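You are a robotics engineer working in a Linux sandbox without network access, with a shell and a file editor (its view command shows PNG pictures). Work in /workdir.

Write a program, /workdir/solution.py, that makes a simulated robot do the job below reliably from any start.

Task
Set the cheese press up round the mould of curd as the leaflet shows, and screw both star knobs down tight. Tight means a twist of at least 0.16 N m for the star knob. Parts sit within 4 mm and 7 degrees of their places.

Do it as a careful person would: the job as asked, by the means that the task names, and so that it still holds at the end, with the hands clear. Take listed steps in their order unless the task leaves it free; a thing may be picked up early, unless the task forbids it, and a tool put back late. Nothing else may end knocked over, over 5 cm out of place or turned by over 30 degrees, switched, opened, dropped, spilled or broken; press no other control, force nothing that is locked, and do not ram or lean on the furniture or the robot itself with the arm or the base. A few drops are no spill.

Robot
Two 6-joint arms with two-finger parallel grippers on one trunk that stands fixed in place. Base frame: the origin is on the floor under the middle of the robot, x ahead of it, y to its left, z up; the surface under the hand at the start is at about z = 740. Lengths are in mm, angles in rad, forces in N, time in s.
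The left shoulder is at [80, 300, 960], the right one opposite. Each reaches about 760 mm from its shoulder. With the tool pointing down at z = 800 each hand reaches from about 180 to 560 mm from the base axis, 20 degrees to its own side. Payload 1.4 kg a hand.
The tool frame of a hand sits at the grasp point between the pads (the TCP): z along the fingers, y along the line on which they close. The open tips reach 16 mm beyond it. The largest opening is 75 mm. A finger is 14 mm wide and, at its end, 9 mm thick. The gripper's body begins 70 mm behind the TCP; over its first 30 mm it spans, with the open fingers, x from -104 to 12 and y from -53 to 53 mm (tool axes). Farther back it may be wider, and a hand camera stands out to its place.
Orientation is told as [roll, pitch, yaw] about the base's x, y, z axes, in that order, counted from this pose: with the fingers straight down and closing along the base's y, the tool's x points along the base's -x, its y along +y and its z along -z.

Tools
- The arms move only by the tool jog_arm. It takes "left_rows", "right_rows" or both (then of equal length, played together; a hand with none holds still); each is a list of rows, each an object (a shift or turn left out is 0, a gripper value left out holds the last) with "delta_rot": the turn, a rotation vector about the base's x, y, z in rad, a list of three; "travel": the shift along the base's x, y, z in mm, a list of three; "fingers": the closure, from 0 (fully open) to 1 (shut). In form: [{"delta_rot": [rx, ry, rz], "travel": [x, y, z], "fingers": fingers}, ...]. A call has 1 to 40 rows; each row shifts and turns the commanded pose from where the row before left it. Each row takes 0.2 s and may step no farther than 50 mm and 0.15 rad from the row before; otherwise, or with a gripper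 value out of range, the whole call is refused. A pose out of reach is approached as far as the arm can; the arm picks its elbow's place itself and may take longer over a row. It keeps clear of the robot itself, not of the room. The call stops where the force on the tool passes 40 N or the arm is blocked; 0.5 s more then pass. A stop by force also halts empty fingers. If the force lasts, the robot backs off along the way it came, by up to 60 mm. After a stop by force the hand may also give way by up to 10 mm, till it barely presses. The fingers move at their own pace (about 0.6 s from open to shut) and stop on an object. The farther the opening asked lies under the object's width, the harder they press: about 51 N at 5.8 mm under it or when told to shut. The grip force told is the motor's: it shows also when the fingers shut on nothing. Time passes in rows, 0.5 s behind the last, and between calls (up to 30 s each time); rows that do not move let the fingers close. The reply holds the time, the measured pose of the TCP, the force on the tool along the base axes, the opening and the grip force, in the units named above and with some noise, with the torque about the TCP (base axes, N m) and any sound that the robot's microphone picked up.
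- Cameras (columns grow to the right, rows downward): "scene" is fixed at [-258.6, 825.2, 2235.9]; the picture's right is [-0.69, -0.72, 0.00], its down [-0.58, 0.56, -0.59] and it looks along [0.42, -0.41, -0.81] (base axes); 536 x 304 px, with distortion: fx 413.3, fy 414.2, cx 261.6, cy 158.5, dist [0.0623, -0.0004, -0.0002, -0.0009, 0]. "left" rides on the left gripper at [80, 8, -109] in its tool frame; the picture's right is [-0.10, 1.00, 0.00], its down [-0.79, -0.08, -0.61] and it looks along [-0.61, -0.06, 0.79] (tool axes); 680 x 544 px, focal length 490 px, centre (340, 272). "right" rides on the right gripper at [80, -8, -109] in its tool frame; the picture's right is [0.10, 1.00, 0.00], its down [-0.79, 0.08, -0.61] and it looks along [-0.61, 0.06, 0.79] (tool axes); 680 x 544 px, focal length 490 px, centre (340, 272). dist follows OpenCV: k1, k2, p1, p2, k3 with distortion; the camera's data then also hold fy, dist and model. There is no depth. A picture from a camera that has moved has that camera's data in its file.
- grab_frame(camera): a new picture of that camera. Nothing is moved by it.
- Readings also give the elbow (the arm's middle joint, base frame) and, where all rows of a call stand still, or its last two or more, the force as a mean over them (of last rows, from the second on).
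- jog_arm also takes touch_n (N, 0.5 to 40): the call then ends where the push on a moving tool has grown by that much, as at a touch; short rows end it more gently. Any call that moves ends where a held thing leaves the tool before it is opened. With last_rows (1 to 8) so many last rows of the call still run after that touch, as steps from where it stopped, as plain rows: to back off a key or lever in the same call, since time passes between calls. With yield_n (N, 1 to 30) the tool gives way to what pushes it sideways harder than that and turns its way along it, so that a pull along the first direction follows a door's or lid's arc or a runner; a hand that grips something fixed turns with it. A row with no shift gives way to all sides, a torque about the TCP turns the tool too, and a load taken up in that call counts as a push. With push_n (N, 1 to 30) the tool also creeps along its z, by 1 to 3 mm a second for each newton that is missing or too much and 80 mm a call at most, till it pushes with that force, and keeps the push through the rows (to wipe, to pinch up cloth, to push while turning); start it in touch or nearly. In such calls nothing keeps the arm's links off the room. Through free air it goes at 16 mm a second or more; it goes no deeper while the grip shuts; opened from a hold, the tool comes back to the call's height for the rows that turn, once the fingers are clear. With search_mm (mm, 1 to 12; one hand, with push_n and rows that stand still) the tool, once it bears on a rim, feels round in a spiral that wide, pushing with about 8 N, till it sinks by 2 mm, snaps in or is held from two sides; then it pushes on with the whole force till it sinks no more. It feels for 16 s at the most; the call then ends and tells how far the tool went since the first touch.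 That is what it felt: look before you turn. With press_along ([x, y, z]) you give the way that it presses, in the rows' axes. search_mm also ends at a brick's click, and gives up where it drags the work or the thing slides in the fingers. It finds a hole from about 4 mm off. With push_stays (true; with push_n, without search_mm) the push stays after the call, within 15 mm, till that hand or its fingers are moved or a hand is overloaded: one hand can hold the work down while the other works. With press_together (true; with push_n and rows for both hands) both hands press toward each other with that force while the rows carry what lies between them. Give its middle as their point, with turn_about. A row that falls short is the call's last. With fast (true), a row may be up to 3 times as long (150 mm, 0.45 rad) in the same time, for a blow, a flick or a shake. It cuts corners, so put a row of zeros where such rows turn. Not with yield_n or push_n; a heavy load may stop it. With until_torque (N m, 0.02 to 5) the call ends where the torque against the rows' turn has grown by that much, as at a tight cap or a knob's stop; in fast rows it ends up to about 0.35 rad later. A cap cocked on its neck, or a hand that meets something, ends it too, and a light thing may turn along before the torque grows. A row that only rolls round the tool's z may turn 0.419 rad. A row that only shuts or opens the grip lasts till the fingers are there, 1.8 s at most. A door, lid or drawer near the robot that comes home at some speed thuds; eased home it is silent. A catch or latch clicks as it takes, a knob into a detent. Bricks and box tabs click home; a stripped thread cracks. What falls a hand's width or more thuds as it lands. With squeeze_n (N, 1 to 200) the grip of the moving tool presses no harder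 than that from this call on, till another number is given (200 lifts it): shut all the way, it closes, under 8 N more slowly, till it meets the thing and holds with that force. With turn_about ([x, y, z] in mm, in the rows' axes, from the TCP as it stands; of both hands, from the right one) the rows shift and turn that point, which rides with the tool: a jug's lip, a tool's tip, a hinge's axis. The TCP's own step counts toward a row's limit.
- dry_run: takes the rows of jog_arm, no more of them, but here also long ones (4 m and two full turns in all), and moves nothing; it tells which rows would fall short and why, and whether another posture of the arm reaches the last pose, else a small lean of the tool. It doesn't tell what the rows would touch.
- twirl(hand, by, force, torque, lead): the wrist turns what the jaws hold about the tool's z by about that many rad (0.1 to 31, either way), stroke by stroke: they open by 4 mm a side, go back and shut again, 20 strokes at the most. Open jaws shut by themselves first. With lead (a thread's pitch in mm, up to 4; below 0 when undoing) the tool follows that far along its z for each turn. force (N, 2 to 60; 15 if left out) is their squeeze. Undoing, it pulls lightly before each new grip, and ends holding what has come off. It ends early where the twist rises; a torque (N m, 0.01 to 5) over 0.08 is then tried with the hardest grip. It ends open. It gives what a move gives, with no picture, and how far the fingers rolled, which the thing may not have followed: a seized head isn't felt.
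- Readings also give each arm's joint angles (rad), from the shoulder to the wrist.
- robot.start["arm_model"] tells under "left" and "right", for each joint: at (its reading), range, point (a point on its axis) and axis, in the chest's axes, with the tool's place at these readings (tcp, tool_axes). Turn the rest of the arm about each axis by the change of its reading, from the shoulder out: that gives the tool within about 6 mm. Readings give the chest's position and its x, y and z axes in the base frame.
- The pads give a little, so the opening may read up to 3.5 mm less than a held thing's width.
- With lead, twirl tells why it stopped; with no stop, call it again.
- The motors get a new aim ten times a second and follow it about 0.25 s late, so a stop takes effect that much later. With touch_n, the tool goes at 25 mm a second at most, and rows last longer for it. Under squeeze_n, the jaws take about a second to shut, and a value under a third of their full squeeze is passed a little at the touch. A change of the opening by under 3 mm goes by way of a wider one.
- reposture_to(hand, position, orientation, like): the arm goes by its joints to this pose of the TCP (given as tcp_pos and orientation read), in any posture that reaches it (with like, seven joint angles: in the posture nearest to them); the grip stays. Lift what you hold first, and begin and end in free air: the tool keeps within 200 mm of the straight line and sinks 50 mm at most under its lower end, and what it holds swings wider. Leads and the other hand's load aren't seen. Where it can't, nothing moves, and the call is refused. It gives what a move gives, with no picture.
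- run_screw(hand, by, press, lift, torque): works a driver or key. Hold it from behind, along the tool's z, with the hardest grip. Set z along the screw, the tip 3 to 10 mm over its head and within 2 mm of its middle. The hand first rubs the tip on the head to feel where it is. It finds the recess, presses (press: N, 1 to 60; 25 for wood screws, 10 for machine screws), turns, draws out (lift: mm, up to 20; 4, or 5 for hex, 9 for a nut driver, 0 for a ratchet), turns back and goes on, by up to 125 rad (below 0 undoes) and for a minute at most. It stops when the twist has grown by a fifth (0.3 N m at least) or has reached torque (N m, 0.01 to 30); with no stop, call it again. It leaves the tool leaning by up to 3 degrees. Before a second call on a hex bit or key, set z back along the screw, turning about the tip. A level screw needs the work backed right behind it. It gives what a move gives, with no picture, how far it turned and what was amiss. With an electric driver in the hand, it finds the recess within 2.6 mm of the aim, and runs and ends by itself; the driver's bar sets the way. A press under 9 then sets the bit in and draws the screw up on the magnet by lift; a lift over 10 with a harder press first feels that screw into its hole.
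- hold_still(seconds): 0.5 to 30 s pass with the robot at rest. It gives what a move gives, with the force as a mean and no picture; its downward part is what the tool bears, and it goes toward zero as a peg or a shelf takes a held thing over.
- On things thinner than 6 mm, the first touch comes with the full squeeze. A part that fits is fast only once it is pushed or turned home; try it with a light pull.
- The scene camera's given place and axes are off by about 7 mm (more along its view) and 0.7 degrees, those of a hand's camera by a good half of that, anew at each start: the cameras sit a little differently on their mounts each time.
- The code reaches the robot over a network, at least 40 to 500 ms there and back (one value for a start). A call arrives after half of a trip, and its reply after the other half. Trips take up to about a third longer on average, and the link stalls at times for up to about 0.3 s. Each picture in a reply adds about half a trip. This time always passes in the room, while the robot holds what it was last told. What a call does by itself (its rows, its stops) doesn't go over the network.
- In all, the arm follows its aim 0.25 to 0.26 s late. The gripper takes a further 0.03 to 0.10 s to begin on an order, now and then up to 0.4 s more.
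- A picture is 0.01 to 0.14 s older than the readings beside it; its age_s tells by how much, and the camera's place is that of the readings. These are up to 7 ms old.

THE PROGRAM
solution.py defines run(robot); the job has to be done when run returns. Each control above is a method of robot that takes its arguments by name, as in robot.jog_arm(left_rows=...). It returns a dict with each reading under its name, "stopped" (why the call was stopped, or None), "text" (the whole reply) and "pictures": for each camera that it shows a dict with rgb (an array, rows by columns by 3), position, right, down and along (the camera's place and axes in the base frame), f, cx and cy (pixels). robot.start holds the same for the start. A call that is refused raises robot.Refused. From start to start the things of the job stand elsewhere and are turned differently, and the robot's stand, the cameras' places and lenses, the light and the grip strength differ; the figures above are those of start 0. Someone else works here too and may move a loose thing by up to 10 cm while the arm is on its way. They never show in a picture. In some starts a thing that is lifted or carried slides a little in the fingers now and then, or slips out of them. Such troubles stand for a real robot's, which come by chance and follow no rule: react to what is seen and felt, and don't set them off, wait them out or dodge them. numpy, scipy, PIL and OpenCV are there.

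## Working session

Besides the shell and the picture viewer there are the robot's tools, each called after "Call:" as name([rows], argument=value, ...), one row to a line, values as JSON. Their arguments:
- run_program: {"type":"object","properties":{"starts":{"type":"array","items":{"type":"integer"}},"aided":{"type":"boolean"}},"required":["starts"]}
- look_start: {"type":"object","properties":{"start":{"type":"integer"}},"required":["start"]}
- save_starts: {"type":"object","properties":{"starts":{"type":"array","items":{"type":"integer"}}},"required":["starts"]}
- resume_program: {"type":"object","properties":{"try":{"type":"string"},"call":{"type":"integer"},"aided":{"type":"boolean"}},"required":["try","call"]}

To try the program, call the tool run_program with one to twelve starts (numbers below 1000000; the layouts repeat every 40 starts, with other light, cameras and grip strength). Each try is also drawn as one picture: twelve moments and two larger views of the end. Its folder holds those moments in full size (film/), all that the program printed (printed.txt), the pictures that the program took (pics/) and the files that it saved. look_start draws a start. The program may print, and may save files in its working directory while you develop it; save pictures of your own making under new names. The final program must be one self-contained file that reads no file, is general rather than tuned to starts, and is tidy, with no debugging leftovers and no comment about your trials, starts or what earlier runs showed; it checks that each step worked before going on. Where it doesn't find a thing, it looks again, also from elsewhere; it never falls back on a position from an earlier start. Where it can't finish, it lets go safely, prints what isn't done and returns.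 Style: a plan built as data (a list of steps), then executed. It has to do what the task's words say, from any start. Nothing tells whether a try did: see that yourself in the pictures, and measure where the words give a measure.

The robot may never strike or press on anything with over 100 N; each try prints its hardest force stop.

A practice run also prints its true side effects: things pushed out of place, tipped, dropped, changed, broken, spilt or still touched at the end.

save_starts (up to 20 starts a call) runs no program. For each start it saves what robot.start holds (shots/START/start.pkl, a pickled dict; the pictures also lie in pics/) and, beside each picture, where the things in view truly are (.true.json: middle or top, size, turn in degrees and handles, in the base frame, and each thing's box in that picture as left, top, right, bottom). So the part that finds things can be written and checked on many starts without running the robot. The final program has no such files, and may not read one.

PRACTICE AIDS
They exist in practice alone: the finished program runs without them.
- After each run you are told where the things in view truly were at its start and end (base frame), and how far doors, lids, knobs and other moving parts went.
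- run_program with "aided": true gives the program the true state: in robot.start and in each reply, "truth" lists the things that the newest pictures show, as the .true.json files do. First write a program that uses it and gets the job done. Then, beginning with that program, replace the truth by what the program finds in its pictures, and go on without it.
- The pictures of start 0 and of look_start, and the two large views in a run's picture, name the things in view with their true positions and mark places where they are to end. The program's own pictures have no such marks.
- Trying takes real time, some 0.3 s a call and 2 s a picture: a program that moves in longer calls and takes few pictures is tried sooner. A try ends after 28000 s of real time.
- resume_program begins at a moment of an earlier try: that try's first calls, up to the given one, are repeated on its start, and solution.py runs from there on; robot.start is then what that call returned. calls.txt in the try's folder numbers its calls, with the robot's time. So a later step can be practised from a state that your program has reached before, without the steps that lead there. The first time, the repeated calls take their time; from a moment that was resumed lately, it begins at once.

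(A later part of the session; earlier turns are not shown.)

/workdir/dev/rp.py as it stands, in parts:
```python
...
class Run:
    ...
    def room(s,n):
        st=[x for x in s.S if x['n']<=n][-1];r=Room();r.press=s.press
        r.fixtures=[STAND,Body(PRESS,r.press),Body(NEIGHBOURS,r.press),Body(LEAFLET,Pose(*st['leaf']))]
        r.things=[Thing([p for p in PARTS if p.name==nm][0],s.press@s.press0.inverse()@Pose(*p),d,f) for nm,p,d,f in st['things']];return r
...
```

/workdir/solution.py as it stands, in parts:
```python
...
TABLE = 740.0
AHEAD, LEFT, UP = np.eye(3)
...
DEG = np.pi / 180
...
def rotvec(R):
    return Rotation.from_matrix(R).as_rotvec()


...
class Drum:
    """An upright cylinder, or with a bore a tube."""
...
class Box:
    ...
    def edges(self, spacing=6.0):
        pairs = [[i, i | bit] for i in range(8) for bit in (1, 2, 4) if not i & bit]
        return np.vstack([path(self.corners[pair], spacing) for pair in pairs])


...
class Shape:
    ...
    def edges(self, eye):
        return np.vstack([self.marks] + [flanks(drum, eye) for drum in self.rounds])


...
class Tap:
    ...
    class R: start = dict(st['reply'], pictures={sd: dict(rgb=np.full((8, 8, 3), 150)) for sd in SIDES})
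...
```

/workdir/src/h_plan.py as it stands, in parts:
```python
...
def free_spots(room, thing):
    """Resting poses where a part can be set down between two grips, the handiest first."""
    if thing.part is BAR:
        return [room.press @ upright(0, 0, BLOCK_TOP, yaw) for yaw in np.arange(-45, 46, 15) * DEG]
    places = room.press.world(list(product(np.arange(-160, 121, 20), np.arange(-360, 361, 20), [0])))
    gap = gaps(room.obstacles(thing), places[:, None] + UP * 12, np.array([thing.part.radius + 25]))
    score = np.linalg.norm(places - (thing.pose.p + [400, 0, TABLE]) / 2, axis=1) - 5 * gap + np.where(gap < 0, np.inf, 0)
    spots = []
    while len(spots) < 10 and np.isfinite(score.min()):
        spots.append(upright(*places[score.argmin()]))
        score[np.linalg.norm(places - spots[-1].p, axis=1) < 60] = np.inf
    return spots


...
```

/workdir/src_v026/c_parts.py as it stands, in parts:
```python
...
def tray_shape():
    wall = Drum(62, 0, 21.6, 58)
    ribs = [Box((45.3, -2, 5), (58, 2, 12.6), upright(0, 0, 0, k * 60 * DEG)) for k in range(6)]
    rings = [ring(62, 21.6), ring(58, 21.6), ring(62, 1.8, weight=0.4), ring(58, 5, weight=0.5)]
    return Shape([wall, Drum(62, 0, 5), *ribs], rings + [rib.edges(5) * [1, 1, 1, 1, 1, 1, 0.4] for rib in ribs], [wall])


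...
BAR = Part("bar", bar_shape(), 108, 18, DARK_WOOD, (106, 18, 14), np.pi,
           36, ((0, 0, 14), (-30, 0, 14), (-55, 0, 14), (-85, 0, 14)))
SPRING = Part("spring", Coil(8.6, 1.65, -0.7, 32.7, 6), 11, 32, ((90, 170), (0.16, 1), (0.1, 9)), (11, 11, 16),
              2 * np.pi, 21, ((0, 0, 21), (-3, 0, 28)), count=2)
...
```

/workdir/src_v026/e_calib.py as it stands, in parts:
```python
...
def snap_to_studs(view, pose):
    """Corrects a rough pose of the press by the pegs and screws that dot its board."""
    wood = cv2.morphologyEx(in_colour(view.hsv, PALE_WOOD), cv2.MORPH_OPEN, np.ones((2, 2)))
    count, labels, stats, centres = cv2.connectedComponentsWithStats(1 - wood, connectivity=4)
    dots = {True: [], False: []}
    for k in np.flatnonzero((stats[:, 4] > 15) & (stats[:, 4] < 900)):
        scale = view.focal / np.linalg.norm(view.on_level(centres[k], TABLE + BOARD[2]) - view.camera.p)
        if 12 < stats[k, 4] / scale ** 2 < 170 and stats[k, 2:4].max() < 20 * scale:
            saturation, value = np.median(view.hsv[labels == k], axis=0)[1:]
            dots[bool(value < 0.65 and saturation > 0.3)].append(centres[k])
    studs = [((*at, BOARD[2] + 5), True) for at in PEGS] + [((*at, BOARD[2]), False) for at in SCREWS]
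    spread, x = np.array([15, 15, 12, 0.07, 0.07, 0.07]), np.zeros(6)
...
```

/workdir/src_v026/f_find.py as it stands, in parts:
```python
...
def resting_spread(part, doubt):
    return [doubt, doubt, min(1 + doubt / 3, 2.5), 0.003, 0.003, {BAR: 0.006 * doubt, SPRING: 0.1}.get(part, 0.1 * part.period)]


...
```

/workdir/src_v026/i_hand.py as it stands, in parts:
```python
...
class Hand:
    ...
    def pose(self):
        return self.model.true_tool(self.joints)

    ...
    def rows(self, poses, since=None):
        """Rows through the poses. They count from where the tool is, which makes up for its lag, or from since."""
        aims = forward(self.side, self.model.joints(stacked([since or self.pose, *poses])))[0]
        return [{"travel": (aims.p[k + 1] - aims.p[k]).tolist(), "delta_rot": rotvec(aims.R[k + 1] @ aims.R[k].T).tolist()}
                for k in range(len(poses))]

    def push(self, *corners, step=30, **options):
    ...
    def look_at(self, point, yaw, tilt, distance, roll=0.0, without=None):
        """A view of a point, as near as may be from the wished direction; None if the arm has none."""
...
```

```bash
cd /workdir; cat src/j_job.py
```

```text
# ---------------------------------------------------------------- the job

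def rod_name(at):
    return {0: "", 1: " on the left rod", -1: " on the right rod"}[np.sign(at[1])]


@dataclass
class Fit:
    """A step that brings one part to its place, given in the press's frame."""
    part: Part
    seat: float  # the height of its underside when it is home
    entry: float  # the height from which on it is guided
    at: tuple = (0, 0)
    yaw: float = 0.0
    play: tuple = (3.2, 5.5, 3.5 * DEG)  # how far it may be off sideways and in height, and lean

    @property
    def rise(self):
        return self.entry - self.seat

    def __str__(self):
        return f"fit the {self.part.name}{rod_name(self.at)}"

    def attempt(self, job):
        return job.bring(self)


@dataclass
class Tighten:
    """A step that screws one knob down."""
    at: tuple
    seat: float = 199.5
    pitch: float = 2.1
    torque: float = 0.3

    def __str__(self):
        return f"tighten the knob{rod_name(self.at)}"

    def attempt(self, job):
        return job.screw_down(self)


# Until the knobs hold it, the bar can rock on the block, and with it all that is on the rods.
ROCKING = (6, 13, 12 * DEG)
PLAN = [
    Fit(TRAY, seat=22, entry=36),
    Fit(MOULD, seat=27, entry=45),
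    Fit(FOLLOWER, seat=80, entry=105),
    Fit(BLOCK, seat=91, entry=126),
    Fit(BAR, seat=BLOCK_TOP, entry=ROD_TOP, yaw=90 * DEG, play=ROCKING),
    *[Fit(SPRING, seat=151, entry=ROD_TOP, at=at, play=ROCKING) for at in RODS],
    *[Fit(COLLAR, seat=183, entry=ROD_TOP, at=at, play=ROCKING) for at in RODS],
    *[Fit(KNOB, seat=209, entry=ROD_TOP + 1, at=at, play=(6, 6, 6 * DEG)) for at in RODS],
    *[Tighten(at) for at in RODS],
]
PARTS = (MOULD, TRAY, BAR, FOLLOWER, BLOCK, KNOB, COLLAR, SPRING)
# Where the press is looked for, as long as nothing like it has been seen
PRESS_AIMS = [(450, 0), (400, 60), (520, -60), (400, -80), (520, 80)]
# Heading toward the robot's middle, tilt and roll (all in degrees), and distance
PRESS_VIEWS = [(35, 20, 0, 420), (0, 20, 0, 380), (65, 10, 0, 360), (35, 35, 20, 350), (20, 5, -25, 350),
               (70, 30, -15, 400), (50, 25, 10, 470)]
# Points of the table in the press's frame, y toward the hand's own side
SURVEY = [(-60, 200), (110, 230), (110, 360), (-70, 360), (-150, 40)]
# Where the tries at fitting a part are aimed: along and across the tool's heading
AIMS = [(0, 0), (-2.5, 0), (3, 0), (0, 3), (0, -3)]
RELEASE = 2.0  # parts are let go this far above their seats, as a hand that bears down pushes them off centre


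def tool_for(hand, near, goal):
    """The tool pose, turned about like near, that holds the load upright at goal."""
    axes = near.R @ hand.held.R
    yaw = heading(turn(np.cross(axes[:, 2], UP)) @ axes[:, 0])
    if hand.load.part is BAR:
        yaw += wrap(heading(goal.R[:, 0]) - yaw, np.pi)
    return Pose(goal.p, yawed(yaw)) @ hand.held.inverse()


class Job:
    def __init__(self, robot):
        self.robot, self.room = robot, Room()
        self.hands = {side: Hand(robot, side, self.room) for side in SIDES}
        self.models = {side: hand.model for side, hand in self.hands.items()}
        self.tried = []  # the manners in which the part of the present step was carried

    def use(self, side):
        """The hand of one side, with the other one out of its way."""
        for hand in self.hands.values():
            if hand.side != side:
                hand.park()
        return self.hands[side]

    # ---- finding things

    def calibrate_arm(self, hand, fingers, sightings):
        """Adds one camera's sightings of the press and of its fingers; returns how well all sightings agree."""
        room, sign, count = self.room, SIDES[hand.side], 0
        aims = cycle([upright(*at) for at in PRESS_AIMS])
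        aim = room.press or next(aims)
        for yaw, tilt, roll, distance in PRESS_VIEWS * 2:
            view = count < 5 and hand.look_at(aim.p + UP * 22, -sign * yaw * DEG, tilt * DEG, distance, sign * roll * DEG)
            if not view:
                continue
            if len(fingers) < 2:
                fingers = fingers + sight_fingers(view)
            rough = find_board(view) or room.press
            seen = rough and sight_press(view, rough)
            if seen:
                sightings += [seen] + [found for found in fingers if found not in sightings]
                room.press, misses = calibrate(list(self.models.values()), sightings, room.press or rough)
                aim, count = room.press, count + 1
            elif not count:
                aim = rough if rough and np.linalg.norm(rough.p - aim.p) > 25 else next(aims)
        if count < 3 or not fingers:
            raise Trouble(f"the {hand.side} camera did not find the press and its own fingers")
        return misses

    def get_bearings(self):
        """Finds the press and the leaflet, and calibrates both arms on the press."""
        room, models, sightings = self.room, list(self.models.values()), []
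        fingers = {side: sight_fingers(hand.view_of(self.robot.start["pictures"][side]))
                   for side, hand in self.hands.items()}
        for hand in self.hands.values():
            hand.move(Pose(hand.pose.p + UP * 115, tool_axes(heading(-hand.pose.R[:, 0]), 18 * DEG)))
        for side in SIDES:
            misses = self.calibrate_arm(self.use(side), fingers[side], sightings)
        room.press = calibrate(models, [seen for seen, miss in zip(sightings, misses) if miss < 3.5], room.press)[0]
        views = [seen.view for seen in sightings if seen.of_press]
        for view in views:
            view.place()
        frontal = sorted(views, key=lambda view: -view.camera.R[0, 2])[:3]
        room.fixtures = [STAND, Body(PRESS, room.press), Body(NEIGHBOURS, room.press),
                         Body(LEAFLET, find_leaflet(frontal, room.press))]
        for view in views[::2]:
            self.scan(view)

    def scan(self, view):
        for part in PARTS:
            self.room.update(view, part)

    def survey(self, done=lambda: False, swing=0.0):
        """Looks over the table on both sides of the press, from above all that may stand there."""
        for side in sorted(SIDES, key=lambda side: -self.hands[side].off(self.hands[side].rest)):
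            for x, y in SURVEY:
                if not done():
                    point = self.room.press.world([x, y * SIDES[side], 20])
                    self.room.fixtures.append(UNSEEN_PARTS)
                    try:
                        view = self.use(side).look_at(point, heading(point - arm_base(side)) + swing, 5 * DEG, 330)
                    finally:
                        self.room.fixtures.pop()
                    if view:
                        self.scan(view)

    def look_closely(self, point, distance, without=None):
        side = "left" if point[1] + 0.3 * self.room.press.p[1] > 0 else "right"
        view = self.use(side).look_at(point, heading(point - arm_base(side)), 5 * DEG, distance, without=without)
        if view:
            self.scan(view)

    def find(self, step):
        """The loose thing for a step, freshly measured from close by."""
        part, room = step.part, self.room
        if part in room.lost:
            self.look_closely(room.lost.pop(part), 320)
        for swing in (0, 40, -40, 0):
            if not room.loose(part):
                self.survey(lambda: room.loose(part), swing * DEG)
            if room.loose(part):
                thing = min(room.loose(part), key=lambda thing: thing.doubt * 20 - np.sign(step.at[1]) * thing.pose.p[1])
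                if thing.pose.p[2] < TABLE + 10:
                    self.look_closely(thing.pose.p + UP * part.height / 2, 220 + part.radius, thing)
                if thing in room.things:
                    return thing
        raise Trouble(f"no {part.name} was found")

    # ---- measuring at close range

    def sight_load(self, hand, view):
        """Measures how the load sits in the fingers, where it may have slid or swung; tells whether it was seen."""
        part, others = hand.load.part, self.room.in_sight(hand.load)
        pose, frame = view.tool @ hand.held, Pose(view.tool.world(PAD), view.tool.R)
        match = match_part(view, part, [pose], [3, 0.8, 3, 0.02, 0.05, 0.02], others, frame)
        if not match or match.score < 0.65:
            guesses = all_ways_round(part, pose.shifted(-UP * 5))
            slid = match_part(view, part, guesses, [8, 1, 8, 0.03, 0.2, 0.03], others, frame)
            match = slid if slid and (not match or slid.score > match.score + 0.06) else match
        if match:
            hand.held = view.tool.inverse() @ match.pose
        return bool(match)

    def sight_assembly(self, view, before=()):
        """How the press appears to be moved in a view, which is how far the arm's model is off there."""
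        matches = fit_widely(view, self.room.assembly(), [ORIGIN], [2.5] * 3 + [0.005] * 3, before, view.camera)
        best = max(matches, key=lambda match: match.merit)
        return best.pose if best.score > 0.35 else ORIGIN

    def sight_placed(self, view, thing, guess):
        """Where a thing near a guessed pose on the press is, in the room and as the view has it; None if unseen."""
        part = thing.part
        shift = self.sight_assembly(view, [Body(part.shape, guess)])
        others = [Body(body.shape, shift @ body.pose) for body in self.room.in_sight(thing)]
        spread = [2.5, 2.5, 3, 0.03, 0.03, resting_spread(part, 2.5)[5]]
        match = match_part(view, part, all_ways_round(part, shift @ guess), spread, others)
        return match and (shift.inverse() @ match.pose, match.pose)

    # ---- handling things

    def take(self, hand, thing, option, lift):
        """Grips a thing and lifts it; tells whether it sits well in the fingers."""
        part, planned, tool = thing.part, thing.pose, option.tool
        hand.travel(tool.shifted(option.way_out), wide_open(part))
        for reach in (7, 2.5):
            match = match_part(hand.look().between_fingers(), part, all_ways_round(part, thing.pose),
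                               resting_spread(part, reach), self.room.in_sight(thing))
            if match and np.linalg.norm(match.pose.p - thing.pose.p) < 2.3 * reach:
                thing.pose, tool = match.pose, option.tool.shifted(match.pose.p - planned.p)
                if 0 < part.period <= np.pi:
                    tool = tool.swung(wrap(rotvec(match.pose.R @ planned.R.T)[2], part.period), match.pose.p)
            elif hand.off(tool) > 20:
                thing.doubt += 4
                raise Trouble(f"the {part.name} is not where it was")
            if hand.off(tool) > 20:
                hand.move(tool.shifted(0.7 * option.way_out), tool, step=10)
            else:
                hand.settle(tool, 1.6)
        hand.open_to(0, squeeze_n=200)
        if not 0.4 * part.width < hand.opening < part.width + 6:
            hand.open_to(wide_open(part))
            hand.move(option.tool.shifted(option.way_out))
            raise Trouble(f"the fingers missed the {part.name}")
        hand.load, hand.held, hand.grip = thing, hand.pose.inverse() @ thing.pose, planned.inverse() @ option.tool
        hand.held.p[1] = tool.local(thing.pose.p)[1]
        gripped = hand.held.local(PAD)
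        hand.move(hand.pose.shifted(UP * lift), step=10)
        return self.sight_load(hand, hand.look().between_fingers()) and hand.held.local(PAD)[2] - gripped[2] < 7

    def let_go(self, hand, way_out, height):
        thing, hand.load = hand.load, None
        pose = hand.pose @ hand.held
        thing.pose = upright(*pose.p[:2], height, heading(pose.R[:, 0]))
        hand.open_to(KNOB_OPEN if thing.part is KNOB else just_open(thing.part))
        hand.move(hand.pose.shifted(way_out), step=12)

    def option_for(self, hand, goal, rise):
        """The best way to leave the load at goal: as it now sits in the fingers, or else as it was to be gripped."""
        options = (best_option(hand.model, self.room, hand.load, goal, grip, rise + HOVER, False)
                   for grip in (hand.held.inverse(), hand.grip))
        return next(filter(None, options), None)

    def set_down(self, hand, spot, option):
        """Leaves the load at a spot where it stands freely."""
        hand.travel(tool_for(hand, option.tool, spot).shifted(UP * 16))
        self.sight_load(hand, hand.look().between_fingers())
        hand.creep(tool_for(hand, option.tool, spot), step=7, patience=26)
        self.let_go(hand, option.way_out, spot.p[2])

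    def pull_closer(self, thing):
        """Slides a thing that no hand can carry toward the robot, if it has a rim to be drawn by."""
        plan = thing.part is MOULD and plan_pull(self.models, self.room, thing)
        if not plan:
            thing.doubt += 3
            raise Trouble(f"no hand can bring the {thing.part.name} to its place")
        side, option, shift = plan
        hand = self.use(side)
        self.take(hand, thing, option, 0)
        hand.push(hand.pose.shifted(shift), step=8)
        self.let_go(hand, option.way_out, TABLE)

    def line_up(self, hand, near, goal, rise, aim):
        """Brings the load by sight down to just over its way in; returns the tool's pose for the load at goal."""
        across = unit(near.R[:, 1] * LEVEL)
        goal = goal.shifted(aim[0] * np.cross(across, UP) + aim[1] * across)
        hand.travel(tool_for(hand, near, goal).shifted(UP * (rise + HOVER)))
        for look in range(4):
            view = hand.look().between_fingers()
            self.sight_load(hand, view)
            load = Body(hand.load.part.shape, view.tool @ hand.held)
            tool = tool_for(hand, near, self.sight_assembly(view, [load]) @ goal)
            entry = tool.shifted(UP * rise)
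            off = hand.pose.p - entry.p
            if look and np.hypot(*off[:2]) < min(0.8 + off[2] / 4, 2.5) and lean(load.pose.R) < 1.5 * DEG:
                break
            if off[2] < 5 or np.hypot(*off[:2]) > 6:
                hand.move(hand.pose.shifted(UP * max(HOVER - off[2], 0)), entry.shifted(UP * HOVER))
            hand.creep(entry.shifted(UP * min(hand.pose.p[2] - entry.p[2] - 2, 6)), patience=30)
        return tool

    def lower(self, hand, tool, step):
        """Lowers a load that is lined up, a long way in two stages; tells whether it goes in."""
        if step.rise > 20:
            miss = hand.creep(tool.shifted(UP * (step.rise - 14)))
            self.sight_load(hand, hand.look().between_fingers())
            if miss[2] > 6 or np.hypot(*miss[:2]) > 6 or lean((hand.pose @ hand.held).R) > 8 * DEG:
                return False
        home = tool.shifted(UP * RELEASE)
        miss = hand.creep(home) if step.entry < ROD_TOP else hand.creep(hand.at_height(home.p[2]), step=70)
        return RELEASE + miss[2] < step.play[1]

    def insert(self, hand, step, goal, option):
        """Lowers the load into its place and lets go of it."""
        for aim in AIMS:
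            tool = self.line_up(hand, option.tool, goal, step.rise, aim)
            if self.lower(hand, tool, step):
                return self.let_go(hand, option.way_out, goal.p[2])
            hand.move(hand.at_height(tool.p[2] + step.rise + HOVER), step=10)
        raise Trouble(f"the {step.part.name} does not go in")

    def start_thread(self, hand, step, goal, option):
        """Sets a knob on its rod, gives it a first turn and lets go once a light pull shows that it has caught."""
        near = tool_for(hand, option.tool, goal)
        grip = upright(*goal.p, heading(near.R[:, 1]) - np.pi / 2).inverse() @ near
        yaws = turning_room(hand.model, self.room.obstacles(hand.load), goal.p, grip)
        if len(yaws) < 5:
            raise Trouble(f"the {hand.side} hand has no room to turn the knob")
        yaws = yaws[max(len(yaws) // 2 - 5, 0):][:11]
        for aim in AIMS:
            tool = self.line_up(hand, upright(*goal.p, yaws[0]) @ grip, goal, step.rise, aim)
            if np.hypot(*hand.creep(tool.shifted(-UP * 7), patience=9)[:2]) < 5:
                start, axis = hand.pose, (hand.pose @ hand.held).p
                hand.sweep([start] + [start.swung(yaw - yaws[0], axis).shifted(-UP * 4) for yaw in yaws], 0)
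                if hand.creep(hand.pose.shifted(UP * 20), step=20, patience=12)[2] < -15:
                    return self.let_go(hand, -hand.pose.R[:, 2] * 40, goal.p[2])
            hand.move(hand.at_height(tool.p[2] + step.rise + HOVER), step=10)
        raise Trouble("the knob does not catch the thread")

    def confirm(self, hand, thing, step, goal):
        """Looks whether a thing that was let go sits at goal, from other sides too if it does not seem to."""
        part, seen = thing.part, None
        guess = upright(*(goal.p + thing.pose.p) / 2, heading(thing.pose.R[:, 0]))
        facing = heading(goal.p - arm_base(hand.side))
        for swing, tilt in ((0, None), (0, 25), (30, 45), (-30, 10)):
            view = (hand.look_at(goal.p + UP * part.height, facing + swing * DEG, tilt * DEG, 230, without=thing)
                    if tilt else hand.look().between_fingers())
            seen = (view and self.sight_placed(view, thing, guess)) or seen
            if seen:
                thing.pose, thing.doubt, off = seen[0], 1, seen[0].p - goal.p
                thing.fitted = all(np.less([np.hypot(*off[:2]), abs(off[2]), lean(thing.pose.R)], step.play))
                if thing.fitted:
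                    return
        if seen:
            raise Trouble(f"the {part.name} does not sit right")
        self.room.things.remove(thing)
        self.room.lost[part] = goal.p * LEVEL + UP * TABLE
        raise Trouble(f"the {part.name} is not seen in its place")

    def bring(self, step):
        """Carries a part one stage on its way; tells whether it is in its place now."""
        goal, thing = self.room.press @ upright(*step.at, step.seat, step.yaw), self.find(step)
        in_press, rise = np.linalg.norm((thing.pose.p - goal.p)[:2]) < 20, step.rise + HOVER
        lift = max(goal.p[2] + rise - thing.pose.p[2], 10) if in_press else 27
        carry, end = plan_carry(self.models, self.room, thing, goal, lift, rise, self.tried)
        if not carry:
            self.pull_closer(thing)
            return False
        hand = self.use(carry.side)
        if not self.take(hand, thing, carry.take, lift):
            raise Trouble(f"the {step.part.name} has slid in the fingers")
        self.tried.append(carry.manner)
        if end is not goal:
            self.set_down(hand, end, self.option_for(hand, end, 8) or carry.leave)
            return False
        option = self.option_for(hand, goal, step.rise) or carry.leave
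        (self.start_thread if step.part is KNOB else self.insert)(hand, step, goal, option)
        self.confirm(hand, thing, step, goal)
        return True

    # ---- screwing

    def sight_knob(self, hand, knob):
        """Measures a knob's height on its rod; returns its place as this hand sees it, or None."""
        knob.fitted = False
        seen = self.sight_placed(hand.look().between_fingers(), knob, knob.pose)
        knob.fitted = True
        if seen:
            knob.pose = upright(*seen[0].p, heading(seen[0].R[:, 0]))
        return seen and seen[1].p

    def screw_down(self, step):
        """Turns a knob stroke by stroke till it is down on its collar and twice withstands the full torque."""
        seat = self.room.press.world([*step.at, step.seat])
        knob = min((thing for thing in self.room.things if thing.part is KNOB and thing.fitted),
                   key=lambda thing: np.linalg.norm(thing.pose.p - seat))
        side, grip, yaws = plan_strokes(self.models, self.room, knob)
        if not yaws:
            raise Trouble("no hand has room to turn the knob")
        hand, stalls, advance = self.use(side), 0, step.pitch * (yaws[0] - yaws[-1]) / (2 * np.pi)
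        hand.travel(upright(*knob.pose.p + UP * 20, yaws[0]) @ grip, KNOB_OPEN)
        place, stopped = knob.pose.p, None
        for stroke in range(int(24 / advance)):
            if stroke % 3 == 0 or stopped:
                seen = self.sight_knob(hand, knob)
                place = place if seen is None else seen
            left = knob.pose.p[2] - seat[2]
            if stalls >= 2 and left < 5:
                hand.move(hand.pose.shifted(UP * 22))
                return True
            arc = [upright(*place, yaw) @ grip for yaw in yaws]
            hand.settle(arc[0], 2.2)
            stopped = hand.sweep(arc, 0, 0.07 if left < 4.5 else 0.14, until_torque=step.torque, squeeze_n=30)
            if stopped:
                turned_to = np.argmin([np.linalg.norm(pose.R - hand.pose.R) for pose in arc])
                arc = [*arc[:max(turned_to, 1)], hand.pose]
            else:
                place, knob.pose = place - UP * advance, knob.pose.shifted(-UP * min(advance, max(left, 0)))
            stalls = stalls + 1 if stopped and "torque" in stopped and len(arc) < 5 else 0
            hand.sweep(arc[::-1], KNOB_OPEN)
        raise Trouble("the knob does not come tight")

    # ---- the steps

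    def put_back(self):
        """Sets whatever a hand still holds down where it lay, or on a free spot; tells whether both are empty."""
        for hand in self.hands.values():
            if hand.load:
                home = upright(*hand.load.pose.p[:2], yaw=heading(hand.load.pose.R[:, 0]))
                for spot in [home] * int(hand.load.pose.p[2] < TABLE + 10) + free_spots(self.room, hand.load):
                    option = hand.load and self.option_for(hand, spot, 4)
                    if option:
                        with suppress(Trouble):
                            self.set_down(hand, spot, option)
        return not any(hand.load for hand in self.hands.values())

    def do(self, step):
        self.tried = []
        for _ in range(8):
            try:
                if self.put_back() and step.attempt(self):
                    return
            except Trouble as trouble:
                print(f"While trying to {step}: {trouble}.")
        raise Trouble(f"it was not possible to {step}")

    def stand_back(self):
        self.put_back()
        for hand in self.hands.values():
            with suppress(Trouble):
                if hand.load:
                    hand.creep(hand.at_height(TABLE), step=20, patience=26)
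                    self.let_go(hand, UP * BACK_OFF, (hand.pose @ hand.held).p[2])
                hand.park()


def run(robot):
    job, done = Job(robot), 0
    try:
        job.get_bearings()
        job.survey()
        for step in PLAN:
            job.do(step)
            done += 1
    except Trouble as trouble:
        print(f"Giving up: {trouble}. Not done: {'; '.join(map(str, PLAN[done:]))}.")
    job.stand_back()
```

```bash
cd /workdir; rm -rf src_v030; cp -r src src_v030; awk 'length>120{print FILENAME":"FNR": "length}' src/*.py; cat dev/ed.py; cat dev/suffix.py
```

```text
src/c_parts.py:69: 121
src/f_find.py:64: 128
src/h_plan.py:135: 122
src/i_hand.py:58: 123
src/j_job.py:102: 122
src/j_job.py:171: 121
def sub(path, *pairs):
    s=open(path).read()
    for a,b in pairs:
        assert s.count(a)==1,(path,s.count(a),a)
        s=s.replace(a,b)
    open(path,'w').write(s)
def between(path,a,b,new):
    s=open(path).read();i=s.index(a);j=s.index(b,i) if b else len(s)
    open(path,'w').write(s[:i]+new+s[j:])


# ================= development only
import sys, pickle, time, traceback, os
np.set_printoptions(linewidth=200, suppress=True, precision=1)
TAP = None
class Tap:
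    def __init__(s, robot, n=0):
        s.r, s.start, s.Refused, s.n, s.log = robot, robot.start, robot.Refused, n, [('start', {}, robot.start)]
    def __getattr__(s, name):
        def call(**kw):
            r = getattr(s.r, name)(**kw); s.n += 1; s.log.append((name, kw, r)); s.last = r
            return r
        return call
LINES = []
def say(*a):
    LINES.append(f'[{TAP.n}] ' + ' '.join(str(x) for x in a)); open('lines.txt', 'a').write(LINES[-1]+'\n')
def ps(p): return f"{p.p.round(1)} y{heading(p.R[:,0])/DEG:.1f} l{lean(p.R)/DEG:.1f}"
def draw(v, bodies, crop=340, pad=30, gamma=.7):
    img = (255*(v.rgb[:, :, ::-1]/255.)**gamma).astype(np.uint8)
    U = [v.outline(b, o)[1] for b, o in bodies]; o = np.zeros(2); z = 0.5
    if crop and U and len(U[0]):
        lo, hi = U[0].min(0), U[0].max(0); r = int((hi-lo).max()/2+pad); o = ((lo+hi)/2-r).round(); z = crop/(2*r)
        img = cv2.warpAffine(img, np.array([[1, 0, -o[0]], [0, 1, -o[1]]]), (2*r, 2*r))
    img = cv2.resize(img, None, fx=z, fy=z, interpolation=cv2.INTER_CUBIC if z > 1 else cv2.INTER_AREA)
    for k, uu in enumerate(U):
        for u in uu: cv2.circle(img, tuple((((u-o+.5)*z-.5)*16).round().astype(int).tolist()), 12, [(0, 0, 255), (0, 200, 0), (255, 0, 255)][min(k, 2)], -1, cv2.LINE_AA, 4)
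    return img[::-1, ::-1].copy()
def shot(v, tag, bodies, **kw):
    os.makedirs('ov', exist_ok=True); cv2.imwrite(f'ov/{TAP.n:03d}_{tag}.png', draw(v, bodies, **kw))
def patch(owner, name):
    def deco(f):
        old = owner[name] if isinstance(owner, dict) else getattr(owner, name)
        new = lambda *a, **k: f(old, *a, **k)
        if isinstance(owner, dict): owner[name] = new
        else: setattr(owner, name, new)
    return deco
@patch(View, '__init__')
def _(old, s, pic, *a): old(s, pic, *a); s.rgb = pic['rgb']
@patch(Hand, 'push')
def _(old, s, *c, **k):
    r = old(s, *c, **k); d = TAP.last
    say('  mv', s.side[0], len(c), c[-1].p.round(0), 'err', s.pose.p-c[-1].p, rotvec(s.pose.R@c[-1].R.T)/DEG, 'F', d[s.side+'_wrist_force'], 'w', s.opening, (r or '')[:75], 'OUT' if 'out of reach' in d['text'] else '')
    return r
@patch(Hand, 'open_to')
def _(old, s, o, **k):
    r = old(s, o, **k); say('  open', s.side[0], o, '->', s.opening, TAP.last[s.side+'_finger_force'], r or ''); return r
LASTFIT = []
@patch(globals(), 'fit')
def _(old, *a, **k):
    m = old(*a, **k); LASTFIT.append(m); del LASTFIT[:-30]; return m
LASTM = [None]
@patch(globals(), 'match_part')
def _(old, v, part, g, spread, others, frame=None):
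    LASTFIT.clear(); m = old(v, part, g, spread, others, frame); b = m or max(LASTFIT, key=lambda m: m.merit)
    b.fill = colour_fill(in_colour(v.hsv, part.colour), v, Body(part.shape, b.pose), others); b.txt = f'sc {b.score:.2f} fill {b.fill:.2f} n{b.samples}' + ('' if m else ' REJECTED'); LASTM[0] = b
    if sys._getframe(2).f_code.co_name == 'take':
        say(' match', part.name, ps(b.pose), 'shift', b.pose.p-g[0].p, b.txt); shot(v, 'match', [(Body(part.shape, b.pose), others)])
    return m
@patch(globals(), 'plan_carry')
def _(old, m, room, th, goal, *a):
    t0 = time.time(); c, e = old(m, room, th, goal, *a)
    say('plan', th.part.name, ps(th.pose), c and f"{c.side} tilt {c.manner[2]/DEG:.0f} at {c.manner[1]} cost {c.cost:.1f} yaw {heading(c.take.tool.R[:,1])/DEG-90:.0f}>{heading(c.leave.tool.R[:,1])/DEG-90:.0f}", 'direct' if e is goal else e and ps(e), f'{time.time()-t0:.0f}s')
    return c, e
@patch(Hand, 'sweep')
def _(old, s, arc, o, *a, **k):
    r = old(s, arc, o, *a, **k); d = TAP.last
    say('  sweep', s.side[0], 'turn' if o == 0 else 'back', len(arc), 'err', s.pose.p-arc[-1].p, 'yaw %.0f/%.0f' % tuple(wrap(heading(p.R[:,1])-np.pi/2)/DEG for p in (s.pose, arc[-1])), 'F', d[s.side+'_wrist_force'], 'T', d[s.side+'_torque'], 'w', s.opening, (r or '')[:70])
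    return r
@patch(Hand, 'note')
def _(old, s, r):
    old(s, r)
    if TAP and 'text' in r:
        for l in r['text'].split('\n'):
            if l and 'joints allow' not in l and not l.startswith(('t:', 'left_', 'right_', 'chest', 'stopped')): say('   TEXT', l[:200])
@patch(Job, 'lower')
def _(old, s, hand, tool, step):
    r = old(s, hand, tool, step); say('lower', hand.load.part.name, 'OK' if r else 'FAILED', hand.pose.p-tool.p); return r
@patch(Job, 'line_up')
def _(old, s, hand, near, goal, rise, aim):
    r = old(s, hand, near, goal, rise, aim); say('lined', hand.load.part.name, aim, hand.pose.p-r.p-UP*rise, 'tilt %.0f head %.0f' % (lean(-near.R)/DEG, wrap(heading(near.R[:,1])-np.pi/2)/DEG)); return r
@patch(Hand, 'creep')
def _(old, s, goal, **k):
    n = TAP.n; r = old(s, goal, **k); say(' creep', TAP.n-n, 'steps', r, 'then', s.pose.p-goal.p); return r
@patch(Job, 'sight_load')
def _(old, s, hand, v, *a):
    h = hand.held; r = old(s, hand, v, *a)
    say(' load', 'shift', hand.held.p-h.p, 'turn', rotvec(hand.held.R@h.R.T)/DEG, LASTM[0].txt, truth_of(hand.load.part, (v.tool@hand.held).p))
    shot(v, 'load', [(Body(hand.load.part.shape, v.tool@hand.held), s.room.in_sight(hand.load))]); return r
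@patch(Job, 'sight_assembly')
def _(old, s, v, load=()):
    LASTFIT.clear(); r = old(s, v, load); m = max(LASTFIT, key=lambda m: m.merit)
    say(' assembly', r.world(v.tool.p)-v.tool.p, f'{m.score:.2f} n{m.samples}')
    shot(v, 'assembly', [(Body(s.room.assembly(), r), load)]+[(b, []) for b in load], crop=560, pad=60); return r
@patch(Job, 'sight_placed')
def _(old, s, v, th, g):
    r = old(s, v, th, g); m = LASTM[0]
    say('placed', th.part.name, 'was', ps(s.room.press.inverse()@th.pose), 'seen', r and ps(s.room.press.inverse()@r[0]), m.txt)
    shot(v, 'placed', [(Body(th.part.shape, m.pose), s.room.in_sight(th))], pad=60); return r
def truth_of(part, p):
    T = [t for t in TAP.last.get('truth') or [] if t['name'].split()[-1] == part.name.split()[-1]]
    if not T: return ''
    c = min((np.array(t['centre'])-UP*part.height/2 for t in T), key=lambda c: np.linalg.norm(c-p))
    return f'est-true {p-c}'
@patch(Job, 'scan')
def _(old, s, v):
    t0 = time.time(); was = {t: t.pose for t in s.room.things}; old(s, v)
    say(' scan', f'{time.time()-t0:.0f}s', ' '.join(f"{'' if t in was else '+'}{t.part.name.split()[-1][:4]}({t.pose.p[0]:.0f},{t.pose.p[1]:.0f})~{t.doubt:.0f}" for t in s.room.things if was.get(t) is not t.pose), *[f'-{t.part.name}' for t in was if t not in s.room.things])
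    shot(v, 'scan', [(t.body, s.room.in_sight(t)) for t in s.room.things], crop=0)
@patch(Trouble, '__init__')
def _(old, s, *a): old(s, *a); say('TROUBLE', *a)
def pk(p): return p and (p.p, p.R)
def unpk(t): return t and Pose(*t)
def keep(job, k):
    r = job.room
    pickle.dump(dict(n=TAP.n, k=k, press=pk(r.press), leaf=pk(r.fixtures[3].pose), things=[(t.part.name, pk(t.pose), t.doubt, t.fitted) for t in r.things],
        hands={sd: (0, h.model.errors, h.grey) for sd, h in job.hands.items()}, reply={a: b for a, b in next((e[2] for e in TAP.log[::-1] if 'left_tcp_pos' in e[2])).items() if a != 'pictures'}), open(f'state{k}.pkl', 'wb'))
    say('STATE', k)
def restore(robot, st):
    class R: start = dict(st['reply'], pictures={sd: dict(rgb=np.full((8, 8, 3), 150)) for sd in SIDES})
    job = Job(R); job.robot = robot; r = job.room; r.press = unpk(st['press'])
    r.fixtures = [STAND, Body(PRESS, r.press), Body(NEIGHBOURS, r.press), Body(LEAFLET, unpk(st['leaf']))]
    r.things = [Thing([p for p in PARTS if p.name == n][0], unpk(p), d, f) for n, p, d, f in st['things']]
    for sd, h in job.hands.items():
        h.robot = robot; _, e, h.grey = st['hands'][sd]; h.model.set_errors(e)
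    robot.log[0] = ('start', {}, st['reply'])
    return job
@patch(Job, 'do')
def _(old, s, step):
    k = [i for i, x in enumerate(PLAN) if x is step][0]
    keep(s, k)
    if k >= STOP: raise KeyboardInterrupt
    return old(s, step)
real_run = run
def run(robot):
    global TAP
    st = RESUME and pickle.loads(RESUME)
    TAP = Tap(robot, st['n'] if st else 0); t0 = time.process_time()
    try:
        if st:
            job = restore(TAP, st)
            if 'experiment' in globals(): experiment(job)
            else:
                for step in PLAN[st['k']:]: job.do(step)
                job.stand_back()
        else: real_run(TAP)
    except KeyboardInterrupt: pass
    except BaseException: say(traceback.format_exc()); print(traceback.format_exc()[-300:])
    pickle.dump([(a, b, dict(c, pictures={k: {x: y for x, y in p.items() if x != 'rgb'} for k, p in (c.get('pictures') or {}).items()})) for a, b, c in TAP.log], open('log.pkl', 'wb'))
    print('calls', TAP.n, 'cpu', round(time.process_time()-t0), 'troubles', len([l for l in LINES if 'TROUBLE' in l]))
```

```bash
cd /workdir; export OMP_NUM_THREADS=1; cat > /tmp/e.py <<'EOF'
from dev.ed import sub
sub('src/c_parts.py',
("""    return Shape([wall, Drum(62, 0, 5), *ribs], rings + [rib.edges(5) * [1, 1, 1, 1, 1, 1, 0.4] for rib in ribs], [wall])
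""","""    faint = [rib.edges(5) * [1, 1, 1, 1, 1, 1, 0.4] for rib in ribs]
    return Shape([wall, Drum(62, 0, 5), *ribs], rings + faint, [wall])
"""))
sub('src/f_find.py',
("""    return [doubt, doubt, min(1 + doubt / 3, 2.5), 0.003, 0.003, {BAR: 0.006 * doubt, SPRING: 0.1}.get(part, 0.1 * part.period)]
""","""    yaw = {BAR: 0.006 * doubt, SPRING: 0.1}.get(part, 0.1 * part.period)
    return [doubt, doubt, min(1 + doubt / 3, 2.5), 0.003, 0.003, yaw]
"""))
sub('src/h_plan.py',
("""    score = np.linalg.norm(places - (thing.pose.p + [400, 0, TABLE]) / 2, axis=1) - 5 * gap + np.where(gap < 0, np.inf, 0)
    spots = []
""","""    handy = (thing.pose.p + [400, 0, TABLE]) / 2
    score, spots = np.where(gap < 0, np.inf, np.linalg.norm(places - handy, axis=1) - 5 * gap), []
"""))
sub('src/i_hand.py',
("""        return [{"travel": (aims.p[k + 1] - aims.p[k]).tolist(), "delta_rot": rotvec(aims.R[k + 1] @ aims.R[k].T).tolist()}
                for k in range(len(poses))]
""","""        return [{"travel": shift.tolist(), "delta_rot": rotvec(after @ before.T).tolist()}
                for shift, before, after in zip(np.diff(aims.p, axis=0), aims.R, aims.R[1:])]
"""))
sub('src/e_calib.py',("    count, labels, stats, centres =","    _, labels, stats, centres ="))
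sub('src/j_job.py',
("""            view = count < 5 and hand.look_at(aim.p + UP * 22, -sign * yaw * DEG, tilt * DEG, distance, sign * roll * DEG)
            if not view:
""","""            if count == 5:
                break
            view = hand.look_at(aim.p + UP * 22, -sign * yaw * DEG, tilt * DEG, distance, sign * roll * DEG)
            if not view:
"""),
("""        part, room = step.part, self.room
        if part in room.lost:""","""        part, room, toward = step.part, self.room, np.sign(step.at[1])
        if part in room.lost:"""),
("thing.doubt * 20 - np.sign(step.at[1]) * thing.pose.p[1])","thing.doubt * 20 - toward * thing.pose.p[1])"),
("""    except Trouble as trouble:
        print(f"Giving up:""","""    except Exception as trouble:  # whatever went wrong, the hands have to let go safely
        print(f"Giving up:"""))
EOF
PYTHONPATH=. python /tmp/e.py; awk 'length>120{print FILENAME":"FNR": "length}' src/*.py; python dev/mk.py final; python -m pyflakes solution.py 2>&1 | head; wc solution.py; grep -n "open(\|pickle\|truth" solution.py
```

```text
python3.13: No module named pyflakes
 1909 11607 92611 solution.py
1060:def wide_open(part):
1064:def just_open(part):
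1111:    balls = hand_balls(model.side, wide_open(part) if taking else just_open(part))
1211:        balls = with_load(hand_balls(side, just_open(MOULD)), MOULD, grip.inverse())
1667:        hand.travel(tool.shifted(option.way_out), wide_open(part))
1684:            hand.open_to(wide_open(part))
1697:        hand.open_to(KNOB_OPEN if thing.part is KNOB else just_open(thing.part))
```

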